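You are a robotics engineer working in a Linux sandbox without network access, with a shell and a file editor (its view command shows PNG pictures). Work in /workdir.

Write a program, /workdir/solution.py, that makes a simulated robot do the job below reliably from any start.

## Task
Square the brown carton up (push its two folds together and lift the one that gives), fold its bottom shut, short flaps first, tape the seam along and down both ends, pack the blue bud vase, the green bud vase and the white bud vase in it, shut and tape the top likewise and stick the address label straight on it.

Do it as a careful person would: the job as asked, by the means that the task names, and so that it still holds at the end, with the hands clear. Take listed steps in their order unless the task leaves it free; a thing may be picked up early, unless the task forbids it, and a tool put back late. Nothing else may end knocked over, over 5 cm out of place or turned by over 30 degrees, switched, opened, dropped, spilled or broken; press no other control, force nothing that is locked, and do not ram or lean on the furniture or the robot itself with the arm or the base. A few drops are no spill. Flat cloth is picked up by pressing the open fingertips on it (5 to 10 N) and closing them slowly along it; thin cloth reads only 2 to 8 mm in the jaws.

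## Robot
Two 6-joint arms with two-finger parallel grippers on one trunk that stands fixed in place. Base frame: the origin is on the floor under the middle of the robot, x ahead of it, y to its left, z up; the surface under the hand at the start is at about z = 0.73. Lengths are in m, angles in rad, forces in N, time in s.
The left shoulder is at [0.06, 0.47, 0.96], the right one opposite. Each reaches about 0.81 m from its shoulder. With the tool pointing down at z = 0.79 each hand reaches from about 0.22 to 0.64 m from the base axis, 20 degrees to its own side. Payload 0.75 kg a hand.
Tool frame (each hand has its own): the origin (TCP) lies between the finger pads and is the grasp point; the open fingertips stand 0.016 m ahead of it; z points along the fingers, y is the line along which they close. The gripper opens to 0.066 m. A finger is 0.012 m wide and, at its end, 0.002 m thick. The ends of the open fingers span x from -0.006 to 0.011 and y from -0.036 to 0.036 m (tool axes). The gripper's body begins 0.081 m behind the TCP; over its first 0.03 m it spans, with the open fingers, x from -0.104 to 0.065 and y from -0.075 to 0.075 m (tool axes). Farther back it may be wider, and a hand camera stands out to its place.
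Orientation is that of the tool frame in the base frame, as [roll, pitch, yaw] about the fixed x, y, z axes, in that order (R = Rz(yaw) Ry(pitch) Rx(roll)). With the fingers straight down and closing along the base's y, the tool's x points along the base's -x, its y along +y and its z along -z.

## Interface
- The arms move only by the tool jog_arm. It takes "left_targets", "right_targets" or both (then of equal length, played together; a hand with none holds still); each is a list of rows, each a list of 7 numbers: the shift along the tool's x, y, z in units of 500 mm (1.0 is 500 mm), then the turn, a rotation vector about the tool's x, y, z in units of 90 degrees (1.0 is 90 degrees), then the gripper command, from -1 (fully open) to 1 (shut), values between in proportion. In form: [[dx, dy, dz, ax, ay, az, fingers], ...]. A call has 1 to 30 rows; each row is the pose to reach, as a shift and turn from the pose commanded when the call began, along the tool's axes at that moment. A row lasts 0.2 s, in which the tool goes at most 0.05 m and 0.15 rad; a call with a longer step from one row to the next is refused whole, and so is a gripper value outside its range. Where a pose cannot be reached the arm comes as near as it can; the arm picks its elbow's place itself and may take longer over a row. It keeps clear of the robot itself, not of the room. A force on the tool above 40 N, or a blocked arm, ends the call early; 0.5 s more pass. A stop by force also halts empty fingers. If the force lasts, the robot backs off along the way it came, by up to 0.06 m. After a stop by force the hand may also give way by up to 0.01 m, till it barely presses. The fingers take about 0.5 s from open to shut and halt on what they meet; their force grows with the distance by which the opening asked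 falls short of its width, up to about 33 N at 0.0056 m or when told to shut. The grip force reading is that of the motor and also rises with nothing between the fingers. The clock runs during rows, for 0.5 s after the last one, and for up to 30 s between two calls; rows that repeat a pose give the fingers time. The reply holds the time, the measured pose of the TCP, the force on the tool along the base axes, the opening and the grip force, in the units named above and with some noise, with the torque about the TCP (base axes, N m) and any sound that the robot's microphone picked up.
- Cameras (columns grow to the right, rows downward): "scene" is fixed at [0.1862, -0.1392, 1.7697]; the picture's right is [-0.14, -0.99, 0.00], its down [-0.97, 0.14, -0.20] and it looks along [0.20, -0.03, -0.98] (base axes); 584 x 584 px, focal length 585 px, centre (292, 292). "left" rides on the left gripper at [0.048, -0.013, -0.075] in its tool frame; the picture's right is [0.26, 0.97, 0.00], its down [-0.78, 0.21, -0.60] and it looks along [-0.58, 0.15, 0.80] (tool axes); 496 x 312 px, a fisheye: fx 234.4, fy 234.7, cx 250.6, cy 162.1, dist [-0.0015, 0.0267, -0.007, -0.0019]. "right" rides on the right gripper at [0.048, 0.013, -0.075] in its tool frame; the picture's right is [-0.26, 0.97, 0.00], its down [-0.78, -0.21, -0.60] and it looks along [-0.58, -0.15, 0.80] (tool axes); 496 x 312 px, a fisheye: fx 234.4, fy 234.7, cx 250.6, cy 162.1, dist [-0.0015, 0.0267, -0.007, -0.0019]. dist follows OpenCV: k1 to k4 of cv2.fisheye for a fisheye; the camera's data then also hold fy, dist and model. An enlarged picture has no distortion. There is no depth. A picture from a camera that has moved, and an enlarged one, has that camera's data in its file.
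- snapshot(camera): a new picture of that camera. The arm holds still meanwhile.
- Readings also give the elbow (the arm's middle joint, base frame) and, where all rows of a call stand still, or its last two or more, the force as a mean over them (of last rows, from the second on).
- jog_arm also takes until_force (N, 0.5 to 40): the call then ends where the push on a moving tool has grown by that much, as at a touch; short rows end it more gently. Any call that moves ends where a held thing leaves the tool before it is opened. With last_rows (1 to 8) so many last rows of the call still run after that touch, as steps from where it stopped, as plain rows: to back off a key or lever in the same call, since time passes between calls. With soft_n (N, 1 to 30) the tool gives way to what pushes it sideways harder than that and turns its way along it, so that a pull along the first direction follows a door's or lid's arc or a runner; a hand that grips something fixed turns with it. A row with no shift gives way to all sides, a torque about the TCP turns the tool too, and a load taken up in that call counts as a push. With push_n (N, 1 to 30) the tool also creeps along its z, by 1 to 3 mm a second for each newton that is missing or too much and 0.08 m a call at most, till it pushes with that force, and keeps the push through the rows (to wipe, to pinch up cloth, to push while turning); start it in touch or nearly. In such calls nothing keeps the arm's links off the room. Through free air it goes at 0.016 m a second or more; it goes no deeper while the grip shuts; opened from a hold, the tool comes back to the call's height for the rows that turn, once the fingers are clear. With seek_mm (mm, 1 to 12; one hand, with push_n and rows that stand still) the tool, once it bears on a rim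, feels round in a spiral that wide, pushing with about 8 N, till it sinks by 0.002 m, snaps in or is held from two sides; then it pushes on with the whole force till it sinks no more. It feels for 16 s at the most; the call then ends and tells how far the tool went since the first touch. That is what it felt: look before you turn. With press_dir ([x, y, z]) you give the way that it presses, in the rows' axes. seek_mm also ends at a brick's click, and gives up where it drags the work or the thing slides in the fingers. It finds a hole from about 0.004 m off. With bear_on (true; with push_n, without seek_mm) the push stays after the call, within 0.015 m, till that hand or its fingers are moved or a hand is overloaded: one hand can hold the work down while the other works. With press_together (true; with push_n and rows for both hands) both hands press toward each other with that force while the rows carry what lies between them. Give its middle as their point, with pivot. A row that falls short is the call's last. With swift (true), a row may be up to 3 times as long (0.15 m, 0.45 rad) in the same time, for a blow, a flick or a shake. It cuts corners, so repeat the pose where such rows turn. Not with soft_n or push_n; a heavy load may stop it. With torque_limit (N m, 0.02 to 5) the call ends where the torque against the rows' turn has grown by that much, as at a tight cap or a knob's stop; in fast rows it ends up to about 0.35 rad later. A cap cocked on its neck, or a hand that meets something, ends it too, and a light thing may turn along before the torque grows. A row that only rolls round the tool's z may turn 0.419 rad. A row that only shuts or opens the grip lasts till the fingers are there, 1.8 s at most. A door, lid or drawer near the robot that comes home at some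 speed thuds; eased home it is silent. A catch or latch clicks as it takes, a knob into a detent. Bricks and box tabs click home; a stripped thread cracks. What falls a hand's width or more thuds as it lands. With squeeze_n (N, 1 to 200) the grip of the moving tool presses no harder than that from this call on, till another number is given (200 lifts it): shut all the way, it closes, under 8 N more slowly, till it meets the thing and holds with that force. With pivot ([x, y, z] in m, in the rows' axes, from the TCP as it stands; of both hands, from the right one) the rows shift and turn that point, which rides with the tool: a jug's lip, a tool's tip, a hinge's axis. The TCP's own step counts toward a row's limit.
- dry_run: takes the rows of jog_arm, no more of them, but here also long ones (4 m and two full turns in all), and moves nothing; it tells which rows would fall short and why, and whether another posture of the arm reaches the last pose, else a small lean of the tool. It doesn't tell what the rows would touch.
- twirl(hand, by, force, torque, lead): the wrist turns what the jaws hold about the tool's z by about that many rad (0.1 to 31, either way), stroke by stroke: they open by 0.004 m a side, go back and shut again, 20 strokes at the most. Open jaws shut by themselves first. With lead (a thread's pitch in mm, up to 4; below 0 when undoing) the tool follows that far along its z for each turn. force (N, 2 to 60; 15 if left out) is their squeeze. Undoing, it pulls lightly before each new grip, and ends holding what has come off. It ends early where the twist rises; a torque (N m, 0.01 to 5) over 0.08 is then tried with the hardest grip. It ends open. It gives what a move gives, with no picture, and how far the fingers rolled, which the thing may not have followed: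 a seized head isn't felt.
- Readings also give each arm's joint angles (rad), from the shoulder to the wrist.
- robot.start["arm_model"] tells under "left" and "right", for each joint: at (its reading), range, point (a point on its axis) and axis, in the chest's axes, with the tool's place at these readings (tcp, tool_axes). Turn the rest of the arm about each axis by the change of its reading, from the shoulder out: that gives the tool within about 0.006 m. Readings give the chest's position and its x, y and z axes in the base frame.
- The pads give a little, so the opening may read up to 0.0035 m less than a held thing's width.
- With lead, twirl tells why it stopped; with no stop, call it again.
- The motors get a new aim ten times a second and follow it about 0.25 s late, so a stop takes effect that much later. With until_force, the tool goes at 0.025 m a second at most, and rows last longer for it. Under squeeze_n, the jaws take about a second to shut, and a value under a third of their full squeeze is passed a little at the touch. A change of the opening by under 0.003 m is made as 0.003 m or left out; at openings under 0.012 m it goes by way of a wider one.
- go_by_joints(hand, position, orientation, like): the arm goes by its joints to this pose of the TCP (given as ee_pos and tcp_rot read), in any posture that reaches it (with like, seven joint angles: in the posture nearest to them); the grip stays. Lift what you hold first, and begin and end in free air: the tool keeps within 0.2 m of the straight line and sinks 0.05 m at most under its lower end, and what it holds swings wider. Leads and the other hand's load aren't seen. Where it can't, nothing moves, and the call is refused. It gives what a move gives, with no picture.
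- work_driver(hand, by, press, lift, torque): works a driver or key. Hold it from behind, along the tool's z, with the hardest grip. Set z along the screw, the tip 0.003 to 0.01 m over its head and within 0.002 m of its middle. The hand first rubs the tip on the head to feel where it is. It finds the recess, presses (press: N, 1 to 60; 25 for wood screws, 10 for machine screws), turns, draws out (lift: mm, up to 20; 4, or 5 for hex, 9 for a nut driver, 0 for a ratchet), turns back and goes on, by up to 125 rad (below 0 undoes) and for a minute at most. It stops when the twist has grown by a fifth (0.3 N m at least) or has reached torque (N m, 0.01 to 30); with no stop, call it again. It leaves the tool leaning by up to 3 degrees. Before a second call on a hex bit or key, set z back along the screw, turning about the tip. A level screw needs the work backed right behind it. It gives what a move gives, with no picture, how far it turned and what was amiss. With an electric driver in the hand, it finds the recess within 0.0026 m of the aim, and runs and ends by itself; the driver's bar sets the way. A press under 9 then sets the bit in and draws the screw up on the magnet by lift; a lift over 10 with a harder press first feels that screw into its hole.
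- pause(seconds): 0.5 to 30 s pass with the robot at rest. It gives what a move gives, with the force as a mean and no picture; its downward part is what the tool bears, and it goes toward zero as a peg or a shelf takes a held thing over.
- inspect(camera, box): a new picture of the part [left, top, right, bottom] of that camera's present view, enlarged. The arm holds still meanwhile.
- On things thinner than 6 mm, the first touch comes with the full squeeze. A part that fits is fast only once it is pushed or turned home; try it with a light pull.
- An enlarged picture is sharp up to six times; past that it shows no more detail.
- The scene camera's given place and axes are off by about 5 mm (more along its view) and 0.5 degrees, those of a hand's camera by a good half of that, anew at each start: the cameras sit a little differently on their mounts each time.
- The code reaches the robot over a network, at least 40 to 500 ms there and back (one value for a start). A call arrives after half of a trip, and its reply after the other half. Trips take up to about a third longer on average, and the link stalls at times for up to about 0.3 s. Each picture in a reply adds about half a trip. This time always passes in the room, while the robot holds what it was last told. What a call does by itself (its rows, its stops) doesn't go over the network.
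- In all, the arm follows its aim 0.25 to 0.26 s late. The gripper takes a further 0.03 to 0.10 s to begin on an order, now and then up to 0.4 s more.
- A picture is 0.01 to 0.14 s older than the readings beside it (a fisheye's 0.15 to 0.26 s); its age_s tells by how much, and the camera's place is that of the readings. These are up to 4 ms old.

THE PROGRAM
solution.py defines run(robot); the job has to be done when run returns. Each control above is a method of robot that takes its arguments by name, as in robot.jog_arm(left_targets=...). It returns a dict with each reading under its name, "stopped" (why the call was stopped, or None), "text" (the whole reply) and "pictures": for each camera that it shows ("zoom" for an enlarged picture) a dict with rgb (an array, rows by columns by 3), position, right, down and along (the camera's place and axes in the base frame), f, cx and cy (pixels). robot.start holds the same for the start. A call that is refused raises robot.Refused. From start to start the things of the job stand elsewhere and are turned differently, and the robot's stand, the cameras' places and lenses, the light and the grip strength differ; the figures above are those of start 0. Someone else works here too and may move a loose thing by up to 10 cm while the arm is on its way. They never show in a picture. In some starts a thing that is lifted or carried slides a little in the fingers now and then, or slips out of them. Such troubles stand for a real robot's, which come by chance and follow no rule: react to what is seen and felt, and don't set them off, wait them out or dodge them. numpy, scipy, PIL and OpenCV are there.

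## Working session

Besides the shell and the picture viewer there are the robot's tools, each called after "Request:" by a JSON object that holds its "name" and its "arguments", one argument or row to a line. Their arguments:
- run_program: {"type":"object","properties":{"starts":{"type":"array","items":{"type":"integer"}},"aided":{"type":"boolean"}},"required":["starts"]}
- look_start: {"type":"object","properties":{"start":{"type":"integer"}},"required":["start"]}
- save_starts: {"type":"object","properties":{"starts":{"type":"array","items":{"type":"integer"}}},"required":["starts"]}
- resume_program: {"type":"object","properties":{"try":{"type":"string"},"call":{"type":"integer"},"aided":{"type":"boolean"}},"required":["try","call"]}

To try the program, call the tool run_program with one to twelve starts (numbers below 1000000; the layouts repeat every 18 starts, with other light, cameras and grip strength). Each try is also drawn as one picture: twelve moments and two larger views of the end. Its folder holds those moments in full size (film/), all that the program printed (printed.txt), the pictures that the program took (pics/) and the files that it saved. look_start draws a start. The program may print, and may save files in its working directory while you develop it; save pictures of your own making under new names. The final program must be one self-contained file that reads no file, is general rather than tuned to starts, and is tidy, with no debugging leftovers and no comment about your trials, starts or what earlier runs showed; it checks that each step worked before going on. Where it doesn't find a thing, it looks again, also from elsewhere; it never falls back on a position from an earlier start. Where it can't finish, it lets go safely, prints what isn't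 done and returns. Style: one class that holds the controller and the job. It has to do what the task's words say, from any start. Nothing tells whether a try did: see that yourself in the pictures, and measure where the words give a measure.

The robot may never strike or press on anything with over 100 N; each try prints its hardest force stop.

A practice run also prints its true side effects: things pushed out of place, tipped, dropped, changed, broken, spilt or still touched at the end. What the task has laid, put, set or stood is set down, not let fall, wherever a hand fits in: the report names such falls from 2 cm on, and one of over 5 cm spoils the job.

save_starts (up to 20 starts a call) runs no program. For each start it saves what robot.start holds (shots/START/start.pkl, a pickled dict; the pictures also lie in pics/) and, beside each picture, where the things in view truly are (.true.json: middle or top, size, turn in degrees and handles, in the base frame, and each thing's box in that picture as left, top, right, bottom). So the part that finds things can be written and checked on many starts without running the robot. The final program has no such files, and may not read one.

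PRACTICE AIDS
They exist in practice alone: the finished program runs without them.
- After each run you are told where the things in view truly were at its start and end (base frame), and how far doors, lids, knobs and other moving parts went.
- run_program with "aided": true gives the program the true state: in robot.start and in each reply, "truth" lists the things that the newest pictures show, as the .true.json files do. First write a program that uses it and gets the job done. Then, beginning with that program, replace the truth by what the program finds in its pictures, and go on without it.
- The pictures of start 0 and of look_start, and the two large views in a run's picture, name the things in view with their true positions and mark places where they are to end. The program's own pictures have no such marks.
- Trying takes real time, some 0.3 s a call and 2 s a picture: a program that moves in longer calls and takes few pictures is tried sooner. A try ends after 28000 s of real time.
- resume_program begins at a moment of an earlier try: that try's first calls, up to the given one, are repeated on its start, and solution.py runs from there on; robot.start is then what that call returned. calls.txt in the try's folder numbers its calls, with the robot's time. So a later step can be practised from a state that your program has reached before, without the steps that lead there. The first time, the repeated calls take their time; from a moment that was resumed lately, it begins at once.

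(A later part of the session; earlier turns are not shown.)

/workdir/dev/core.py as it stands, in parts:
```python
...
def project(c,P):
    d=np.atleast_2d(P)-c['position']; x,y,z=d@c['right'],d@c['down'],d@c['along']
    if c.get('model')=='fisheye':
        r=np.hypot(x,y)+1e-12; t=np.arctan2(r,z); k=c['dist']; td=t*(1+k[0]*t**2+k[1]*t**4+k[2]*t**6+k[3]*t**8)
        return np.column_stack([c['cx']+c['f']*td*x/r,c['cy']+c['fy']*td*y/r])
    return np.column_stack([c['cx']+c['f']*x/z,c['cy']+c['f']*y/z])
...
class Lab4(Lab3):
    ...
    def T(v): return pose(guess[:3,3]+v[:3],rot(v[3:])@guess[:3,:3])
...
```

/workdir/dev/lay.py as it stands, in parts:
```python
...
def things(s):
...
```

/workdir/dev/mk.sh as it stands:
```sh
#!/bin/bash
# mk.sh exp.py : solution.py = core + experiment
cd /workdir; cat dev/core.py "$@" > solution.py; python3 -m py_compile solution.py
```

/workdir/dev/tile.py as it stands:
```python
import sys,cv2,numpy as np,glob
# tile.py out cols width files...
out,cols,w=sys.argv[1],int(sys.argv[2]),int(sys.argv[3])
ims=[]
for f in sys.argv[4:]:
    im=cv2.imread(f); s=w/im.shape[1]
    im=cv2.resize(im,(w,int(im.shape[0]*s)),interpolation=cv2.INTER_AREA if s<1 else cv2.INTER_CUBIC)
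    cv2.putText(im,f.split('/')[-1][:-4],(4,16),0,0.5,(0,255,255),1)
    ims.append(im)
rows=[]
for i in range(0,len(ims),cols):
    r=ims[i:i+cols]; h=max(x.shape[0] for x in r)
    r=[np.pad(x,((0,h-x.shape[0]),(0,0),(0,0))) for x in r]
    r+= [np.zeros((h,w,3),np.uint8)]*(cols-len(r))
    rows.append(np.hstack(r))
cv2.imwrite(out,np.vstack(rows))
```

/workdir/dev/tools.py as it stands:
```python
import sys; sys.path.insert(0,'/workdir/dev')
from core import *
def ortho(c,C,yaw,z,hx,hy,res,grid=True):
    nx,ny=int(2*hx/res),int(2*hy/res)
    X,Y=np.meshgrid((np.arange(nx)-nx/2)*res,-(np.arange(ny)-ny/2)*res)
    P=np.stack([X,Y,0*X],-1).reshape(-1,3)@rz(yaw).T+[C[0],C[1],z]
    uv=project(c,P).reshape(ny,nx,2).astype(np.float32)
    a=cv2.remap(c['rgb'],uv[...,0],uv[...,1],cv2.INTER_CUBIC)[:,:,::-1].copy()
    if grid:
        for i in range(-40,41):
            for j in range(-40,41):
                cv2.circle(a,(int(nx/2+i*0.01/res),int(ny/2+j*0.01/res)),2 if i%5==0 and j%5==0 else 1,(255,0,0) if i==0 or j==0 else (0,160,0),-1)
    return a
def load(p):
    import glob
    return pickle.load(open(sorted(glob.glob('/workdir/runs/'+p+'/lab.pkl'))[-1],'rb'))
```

```bash
cd /workdir
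cat dev/e12.py dev/e15.py | cut -c1-250; ls runs/047_start8/pics/*right.png | tail -3; ls runs/055_start8/pics/*right.png | tail -3;  python3 dev/tile.py view/a.png 3 440 $(ls runs/047_start8/pics/*right.png | tail -2) $(ls runs/055_start8/pics/*right.png | tail -3) $(ls runs/055_start8/pics/*zoom.png | tail -6 | head -1)
```

```text
def run(robot):
    L=Lab3(robot,OFF8)
    try: go(L)
    finally: L.save()
def go(L):
    a=-81.8*D2R; O=np.array([0.401,-0.127,0.73]); R=rz(a)
    W=lambda u,v,w: O+R@[u,v,w]
    def tip(P,Rt,y=0): return pose(P-Rt@[0.002,y,0.016],Rt)
    RL=tool(a,56*D2R,-np.pi/2); RR=tool(a+np.pi,72*D2R,np.pi/2); yr=0.033*np.sign(-RR[2,1])
    l=lambda u,h,v=0: tip(W(u,v,h),RL); r=lambda u,h,v=0: tip(W(u,v,h),RR,yr)
    def H(s):
        T=L.at(s); return np.round(R.T@(T[:3,3]+T[:3,:3]@[0.002,0 if s=='left' else yr,0.016]-O)*1000,1)
    def rep(t): print(t,H('left'),H('right'),np.round(L.F['left'][:3]),np.round(L.F['right'][:3]))
    L.swing(left=l(-0.112,0.12),right=r(0.242,0.12),grips=dict(left=1,right=-1))
    for h in(0.04,0.015): L.air(left=l(-0.112,h),right=r(0.242,h),step=0.015); rep(h)
    L.go(left=l(-0.112,-0.005),right=r(0.242,0.0),step=0.005); rep('table')
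    zl,zr=H('left')[2]/1000,H('right')[2]/1000
    L.air(left=l(-0.115,0.03),right=r(0.26,0.03),step=0.01); rep('up')
    hl,hr=0.0015,0.0085
    L.air(left=l(-0.113,0.015),right=r(0.25,0.02),step=0.005); rep('15 20')
    L.air(left=l(-0.109,zl+hl+0.002),right=r(0.24,zr+hr+0.002),step=0.004); rep((zl+hl+0.002,zr+hr+0.002))
    L.go(left=l(-0.101,zl+hl),right=r(0.226,zr+hr),step=0.004); rep('touch')
    L.go(right=r(0.222,zr+hr+0.012),step=0.005)
    L.go(right=r(0.205,zr+hr+0.013,-0.005),step=0.004); rep('push'); L.show(cam='right')
    if L.truth['brown carton back wall']['now']>176: return
    def arc(t):
        d=np.interp(t,[8,20,45,70,90],[0.023,0.014,0.009,0.007,0.006]); t*=D2R
        return r(0.0985+(0.13-d)*np.cos(t),zr+0.0035+(0.13-d)*np.sin(t),-0.003*np.cos(t))
    t0=8
    for t in (45,80,90,105,120,135):
        L.go(right=[arc(x) for x in np.linspace(t0,t,6)[1:]],step=0.01); t0=t; rep(t); L.show(at=W(0.05,0,0.05),half=0.25)
        if t==80: L.go(left=[l(-0.12,0.03),l(-0.25,0.14)],step=0.02); L.mem=dict(zr=zr); L.mark('t90')
    L.go(right=[arc(x) for x in np.linspace(t0,90,6)[1:]]+[shifted(arc(90),[0,0,0.04])],step=0.01); rep('free'); L.show(at=W(0.05,0,0.05),half=0.25)
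    L.read(L.robot.pause(seconds=5)); L.show(at=W(0.05,0,0.05),half=0.25)
    L.mark('square')
def run(robot):
    L=Lab3(robot,OFF8,'/workdir/runs/025_start8/square.pkl')
    try: go(L)
    finally: L.save()
def go(L):
    B=see(L); H=np.array([0,-0.06675,-0.048])
    def grip(Hw,head,pitch,d=0.022):
        R=tool(head,pitch*D2R,-np.pi/2); return pose(Hw-R[:,2]*(d+0.016),R)
    H0=B[:3,3]+B[:3,:3]@H; h0=np.arctan2(B[1,2],B[0,2]); ax=rz(h0)[:,0]
    L.go(right=shifted(L.goal('right'),Z*0.05))
    L.swing(right=grip(H0-ax*0.05+Z*0.08,h0,30),grips=dict(right=-1),near=dict(right=np.array([1,-0.5,2.2,0,1,0]))); rep(L,'above')
    L.air(right=grip(H0-ax*0.05-Z*0.008,h0,30)); rep(L,'behind')
    L.go(right=[grip(H0-Z*0.008,h0,30),grip(H0,h0,30)],step=0.012); rep(L,'in')
    L.fingers('right',1); print(L.open)
    C=np.array([0.40,-0.20,0]); h1=60*D2R; H1=C+rz(h1)[:,0]*0.06675+Z*(0.73+0.1615)
    top=lambda P: np.r_[P[:2],0.73+0.235]
    L.go(right=[grip(top(H0),h0,70),grip(top(H1),h1,97),grip(H1,h1,95)],step=0.02); rep(L,'down'); see(L)
    L.fingers('right',0)
    L.go(right=grip(H1+Z*0.09,h1,85)); B=see(L)
    L.mark('stood')
    RL=tool(-48*D2R,52*D2R,0); RR=tool(135*D2R,55*D2R,0)
    l=lambda a,o=0.003: tipped(on_flap(B,'left',a,0.045,out=o),RL); r=lambda a,o=0.003: tipped(on_flap(B,'right',a,0.045,out=o),RR)
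    L.swing(left=shifted(l(0,0.04),Z*0.06),right=shifted(r(0,0.04),Z*0.08),grips=dict(left=1,right=1))
    L.air(left=l(0,0.02),right=r(0,0.02)); rep(L,'ready')
    a0=0
    for hold,top in((1,100),(10,100),(20,100),(1,120),(10,120)):
        A=np.linspace(a0,top,10); L.go(left=[l(a) for a in A],right=[r(a) for a in A],step=0.012); rep(L,'in'); see(L)
        L.read(L.robot.pause(seconds=hold)); a0=30
        A=np.linspace(top,a0,8); L.go(left=[l(a) for a in A],right=[r(a) for a in A],step=0.012); see(L,str((hold,top)))
    L.go(left=shifted(l(0,0.04),Z*0.06),right=shifted(r(0,0.04),Z*0.08)); L.read(L.robot.pause(seconds=10)); see(L)
    L.mark('short')
runs/047_start8/pics/103_right.png
runs/047_start8/pics/107_right.png
runs/055_start8/pics/146_right.png
runs/055_start8/pics/149_right.png
runs/055_start8/pics/153_right.png
```

View /workdir/view/a.png

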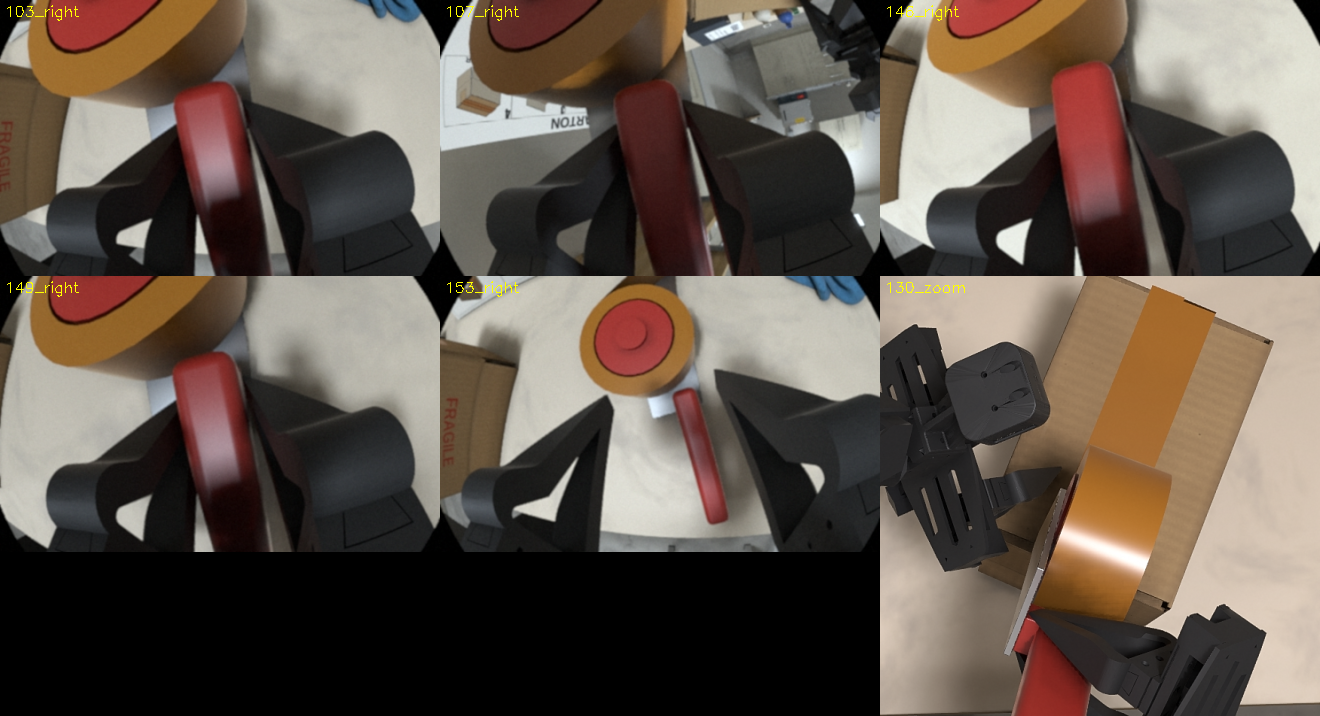

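```bash
cd /workdir && cat dev/e13.py | cut -c1-250; cat runs/025_start8/printed.txt | cut -c1-200 | tail -20; head -22 runs/024_start8/printed.txt | cut -c1-170
```

```text
def run(robot):
    L=Lab3(robot,OFF8,'/workdir/runs/024_start8/t90.pkl')
    try: go(L)
    finally: L.save()
def go(L):
    a=-81.8*D2R; O=np.array([0.401,-0.127,0.73]); R=rz(a); zr=L.mem['zr']
    W=lambda u,v,w: O+R@[u,v,w]
    def tip(P,Rt,y=0): return pose(P-Rt@[0.002,y,0.016],Rt)
    RR=tool(a+np.pi,72*D2R,np.pi/2); yr=0.033*np.sign(-RR[2,1])
    r=lambda u,h,v=0: tip(W(u,v,h),RR,yr)
    def arc(t):
        d=np.interp(t,[8,20,45,70,90,110,130],[0.023,0.014,0.009,0.007,0.006,0.005,0.002]); t*=D2R
        return r(0.0985+(0.13-d)*np.cos(t),zr+0.0035+(0.13-d)*np.sin(t),-0.003*np.cos(t))
    L.go(right=[arc(x) for x in np.linspace(80,140,12)[1:]],step=0.012); L.show(at=W(0.05,0,0.05),half=0.25)
    L.read(L.robot.pause(seconds=12))
    L.go(right=[arc(x) for x in np.linspace(140,90,10)[1:]]+[shifted(arc(90),[0,0,0.06])],step=0.012); L.show(at=W(0.05,0,0.05),half=0.25)
    L.mark('square')
    L.swing(right=pose([0.35,-0.5,1.0],down())); L.show(at=W(0.05,0,0.05),half=0.25)
    for t in L.things: print(t)
[28.3] : brown carton [0.406, -0.121, 0.732] yaw -81.0 tilt 0; bbf=0 btf=0 bw=45 fbf=0.1 ftf=0.1 lw=135 rbf=-0 rtf=-0 rw=135
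[46.2] : brown carton [0.403, -0.122, 0.732] yaw -82.0 tilt 0; bbf=0 btf=0 bw=89.3 lbf=-0 ltf=-0 lw=90.7 rbf=0 rtf=0 rw=90.7
MARK square 47.4
[49.9] : brown carton [0.403, -0.122, 0.732] yaw -82.0 tilt 0; bbf=0 btf=0 bw=89.3 fbf=0.1 lbf=-0 ltf=-0 lw=90.7 red tape gun [0.424, -0.506, 0.759] yaw 9.0 tilt 0;
{'name': 'brown carton', 'centre': [0.403, -0.122, 0.732], 'size': [0.2, 0.096, 0.004], 'yaw': -82.0, 'tilt': 0, 'foot_top_z': [0.73, 0.733]}
{'name': 'bud vase', 'centre': [0.348, 0.215, 0.777], 'size': [0.053, 0.053, 0.07], 'yaw': 75.0, 'tilt': 0, 'foot_top_z': [0.742, 0.812]}
{'name': 'brown carton inside', 'top': [0.362, -0.128, 0.798], 'size': [0.188, 0.118], 'yaw': -82.0}
{'name': 'bud vase', 'centre': [0.331, 0.12, 0.777], 'size': [0.053, 0.053, 0.07], 'yaw': 75.0, 'tilt': 0, 'foot_top_z': [0.742, 0.812]}
{'name': 'bud vase', 'centre': [0.42, 0.15, 0.777], 'size': [0.053, 0.053, 0.07], 'yaw': 75.0, 'tilt': 0, 'foot_top_z': [0.742, 0.812]}
{'name': 'address label', 'centre': [0.538, 0.106, 0.805], 'size': [0.06, 0.102, 0.0], 'yaw': -89.0, 'tilt': 0, 'foot_top_z': [0.804, 0.806]}
{'name': 'vase board', 'centre': [0.377, 0.157, 0.736], 'size': [0.19, 0.17, 0.012], 'yaw': -105.0, 'tilt': 0, 'foot_top_z': [0.73, 0.742]}
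{'name': 'brown carton left wall', 'centre': [0.389, -0.02, 0.799], 'moves': 'turns', 'axis': [-0.99, -0.14, 0.0], 'pivot': [0.389, -0.021, 0.864], 'now': 90.7, 'shut_open': [90.0, 0.0]}
{'name': 'brown carton left bottom flap', 'centre': [0.312, -0.032, 0.799], 'handles': [[0.288, -0.035, 0.819]], 'moves': 'turns', 'axis': [0.0, 0.01, 1.0], 'pivot': [0.345, -0.027, 0.799], 'now': -0.
{'name': 'brown carton left top flap', 'centre': [0.465, -0.009, 0.799], 'handles': [[0.49, -0.006, 0.799]], 'moves': 'turns', 'axis': [0.0, -0.01, -1.0], 'pivot': [0.433, -0.014, 0.799], 'now': -0.0,
{'name': 'label feeder', 'centre': [0.57, 0.106, 0.767], 'size': [0.12, 0.118, 0.075], 'yaw': -89.0, 'tilt': 0, 'foot_top_z': [0.73, 0.805]}
{'name': 'brown carton back wall', 'centre': [0.403, -0.12, 0.865], 'moves': 'turns', 'axis': [-0.99, -0.14, 0.0], 'pivot': [0.418, -0.219, 0.863], 'now': 89.3, 'shut_open': [90.0, 0.0]}
{'name': 'red tape gun', 'centre': [0.424, -0.506, 0.759], 'size': [0.307, 0.125, 0.058], 'yaw': 9.0, 'tilt': 0, 'foot_top_z': [0.73, 0.788], 'handles': [[0.335, -0.538, 0.759]]}
{'name': 'brown carton back bottom flap', 'centre': [0.323, -0.132, 0.865], 'handles': [[0.303, -0.168, 0.865]], 'moves': 'turns', 'axis': [0.14, -0.99, 0.0], 'pivot': [0.356, -0.127, 0.865], 'now': 0
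{'name': 'brown carton back top flap', 'centre': [0.484, -0.109, 0.865], 'handles': [[0.508, -0.105, 0.865]], 'moves': 'turns', 'axis': [-0.14, 0.99, 0.0], 'pivot': [0.451, -0.114, 0.865], 'now': 0.0,
{'name': 'brown carton front bottom flap', 'centre': [0.323, -0.134, 0.732], 'handles': [[0.294, -0.105, 0.732]], 'moves': 'turns', 'axis': [-0.14, 0.99, 0.0], 'pivot': [0.356, -0.129, 0.732], 'now': 
0.04 [-112.1    0.1   40.9] [244.8  -1.7  39.6] [ 3. -3.  5.] [ 4. -0.  5.]
0.015 [-114.1    1.1   13.8] [242.4  -3.   13.5] [-8. 10.  7.] [-3. -1.  5.]
table [-110.7    1.3   -1.4] [242.7   1.6   3. ] [-8. 11. 10.] [-5. -3. 14.]
up [-115.7   -1.1   25.4] [260.2  -2.7  25.5] [  9. -11.  -9.] [ 1.  2. -8.]
15 20 [-112.8    0.3   15.6] [248.8   2.1  20.1] [-8. 10.  7.] [ 2. -0.  5.]
(np.float64(0.0021000000000000003), np.float64(0.0135)) [-107.9    0.1    3.6] [240.3  -1.1  13.3] [-7. 10.  6.] [-2. -1.  6.]
touch [-100.1    1.5    0.7] [231.1  -0.6   9.4] [-9. 13.  8.] [-11.  -7.   6.]
push [-100.6    3.3    0.7] [227.3   1.6  26. ] [-6. 13. 10.] [ 16. -17.  -6.]
[15.0] : brown carton [0.403, -0.126, 0.732] yaw -82.0 tilt 0; bbf=0 btf=0 bw=171 fbf=0.1 ftf=0 lbf=0 ltf=0 lw=8.7 red tape gun [0.424, -0.506, 0.759] yaw 9.0 tilt 0;
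45 [-101.9    3.9   -1.7] [194.6   0.1  94.2] [-7. 13.  7.] [-1. -9. -5.]
[17.7] : brown carton [0.403, -0.126, 0.732] yaw -82.0 tilt 0; bbf=0 btf=0 bw=137 fbf=0.1 ftf=0 lbf=0 ltf=0 lw=42.9 rbf=-0
80 [-102.     3.5   -1.8] [125.6   2.9 133.2] [-6. 12.  6.] [-14. -11.  10.]
[20.4] : brown carton [0.404, -0.127, 0.733] yaw -81.0 tilt 1; bbf=0 btf=0 bw=100 ftf=0.1 lbf=0 ltf=0 lw=79.7 rbf=-0 rtf=-0 rw=79.7
MARK t90 24.5
90 [-250.9   -0.3  141.4] [100.4   3.2 136.2] [ 6. -6. -6.] [-11.  -9.   7.]
[26.1] : brown carton [0.404, -0.126, 0.732] yaw -81.0 tilt 0; bbf=0 btf=0 bw=90.5 fbf=0.1 ftf=0.1 lw=89.5 rbf=-0 rtf=-0 rw=89.5
105 [-251.5   -1.2  140.7] [ 66.    3.3 132.3] [ 6. -6. -7.] [-10.  -7.   8.]
[27.8] : brown carton [0.404, -0.126, 0.732] yaw -81.0 tilt 0; bbf=0 btf=0 bw=74.4 fbf=0.1 ftf=0.1 lw=106 rbf=-0 rtf=-0 rw=106
120 [-251.6   -0.7  141.6] [ 33.6   3.6 119. ] [ 6. -5. -4.] [-10.  -7.   7.]
[29.5] : brown carton [0.404, -0.126, 0.732] yaw -81.0 tilt 0; bbf=0 btf=0 bw=59.1 fbf=0.1 ftf=0.1 lw=121 rbf=-0 rtf=-0 rw=121
135 [-251.6   -0.7  141.6] [ 9.4  3.6 99.6] [ 5. -5. -5.] [-10.  -9.   8.]
[31.2] : brown carton [0.404, -0.128, 0.732] yaw -81.0 tilt 0; bbf=0 btf=0 bw=45 fbf=0.1 ftf=0.1 lw=135 rbf=-0 rtf=-0 rw=135
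```

```bash
cd /workdir/dev && python3 - <<'E'
from tools import *
def stat(p,P):
    uv=project(p,P); ok=(uv>3).all(1)&(uv[:,0]<p['rgb'].shape[1]-3)&(uv[:,1]<p['rgb'].shape[0]-3)&((P-p['position'])@p['along']>0.05)
    c=p['rgb'][uv[ok,1].astype(int),uv[ok,0].astype(int)].astype(float)+4; c=c[c.mean(1)>70]
    return '-' if len(c)<5 else '%d/%.2f/%.2f'%(np.median(c.mean(1)),np.median(np.log(c[:,0]/c[:,2])),np.median(np.log(c[:,0]/c[:,1])))
g=lambda x0,x1,y0,y1,z=0.73: np.array([[x,y,z] for x in np.linspace(x0,x1,8) for y in np.linspace(y0,y1,8)])
D=load('064_start8')
for cam in('scene','scenez','left','right'):
    print(cam,[ (stat(p,g(0.55,0.6,-0.4,0)),stat(p,g(0.35,0.45,-0.3,-0.05))) for p in D['pics'] if p['cam']==cam and p['tag']!='vase'][:9])
from lay import things
for s in list(range(0,18,2))+[1002,1005,1009,1014,1015,1018]:
    r=pickle.load(open(f'../shots/{s}/start.pkl','rb'))['pictures']; T=things(s); c=T['brown carton']['centre']; b=T['vase board']['centre']
    print(s,[(stat(r[k],g(0.52,0.6,-0.48,-0.38)),stat(r[k],g(c[0]-.07,c[0]+.07,c[1]-.1,c[1]+.03)),stat(r[k],g(b[0]-.08,b[0]+.08,b[1]-.08,b[1]+.08))) for k in('scene','right')])
E
```

```text
scene [('191/0.18/0.08', '122/0.52/0.22')]
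scenez [('194/0.18/0.08', '122/0.52/0.22'), ('-', '120/0.52/0.22')]
left [('222/0.19/0.09', '150/0.53/0.22'), ('206/0.21/0.10', '125/0.54/0.23'), ('187/0.21/0.10', '120/0.55/0.23'), ('193/0.20/0.10', '128/0.54/0.23'), ('187/0.21/0.10', '110/0.56/0.24'), ('176/0.21/0.10', '120/0.54/0.23'), ('188/0.21/0.10', '114/0.55/0.24'), ('-', '122/0.54/0.23'), ('189/0.21/0.10', '128/0.54/0.23')]
right [('172/0.09/0.02', '112/0.42/0.15'), ('195/0.07/0.01', '124/0.40/0.14'), ('186/0.08/0.02', '116/0.42/0.15'), ('187/0.08/0.02', '99/0.43/0.15'), ('197/0.07/0.01', '132/0.40/0.14'), ('183/0.08/0.02', '84/0.43/0.16'), ('189/0.08/0.02', '101/0.42/0.15'), ('178/0.07/0.01', '112/0.41/0.14'), ('185/0.07/0.02', '116/0.41/0.15')]
0 [('-', '115/0.52/0.25', '149/0.35/0.17'), ('175/0.18/0.09', '99/0.52/0.22', '95/0.27/0.14')]
2 [('122/0.72/0.33', '124/0.72/0.33', '130/0.52/0.25'), ('234/0.17/0.07', '164/0.51/0.20', '183/0.34/0.13')]
4 [('189/0.15/0.07', '93/0.50/0.21', '147/0.31/0.13'), ('243/0.14/0.06', '104/0.58/0.28', '191/0.36/0.18')]
6 [('220/0.14/0.08', '120/0.47/0.21', '163/0.12/0.06'), ('157/0.44/0.18', '115/0.48/0.21', '156/0.22/0.11')]
8 [('179/0.18/0.08', '116/0.52/0.22', '146/0.35/0.14'), ('87/0.29/0.12', '120/0.41/0.15', '156/0.25/0.07')]
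10 [('218/0.29/0.16', '119/0.65/0.31', '171/0.45/0.21'), ('-', '115/0.49/0.18', '176/0.26/0.10')]
12 [('-', '105/0.58/0.23', '124/0.40/0.15'), ('116/0.32/0.13', '106/0.62/0.25', '152/0.26/0.11')]
14 [('107/0.47/0.19', '97/0.48/0.20', '123/0.28/0.11'), ('130/0.47/0.19', '113/0.49/0.20', '156/0.29/0.12')]
16 [('166/0.11/0.05', '106/0.46/0.19', '125/0.20/0.08'), ('224/0.16/0.08', '124/0.52/0.23', '178/0.20/0.10')]
1002 [('119/0.47/0.19', '146/0.48/0.19', '165/0.32/0.13'), ('108/0.54/0.22', '134/0.54/0.21', '-')]
1005 [('150/0.26/0.10', '81/0.62/0.25', '119/0.44/0.15'), ('116/0.49/0.20', '90/0.62/0.24', '134/0.40/0.15')]
1009 [('191/0.26/0.12', '123/0.60/0.24', '132/0.43/0.17'), ('230/0.12/0.05', '153/0.51/0.21', '178/0.31/0.13')]
1014 [('165/0.21/0.08', '110/0.57/0.22', '133/0.20/0.07'), ('151/0.54/0.20', '121/0.57/0.22', '180/0.33/0.12')]
1015 [('205/0.19/0.09', '101/0.55/0.24', '147/0.36/0.16'), ('235/0.16/0.08', '118/0.52/0.24', '180/0.31/0.15')]
1018 [('173/0.15/0.06', '118/0.49/0.19', '158/0.31/0.12'), ('129/0.24/0.11', '111/0.60/0.24', '148/0.38/0.15')]
```

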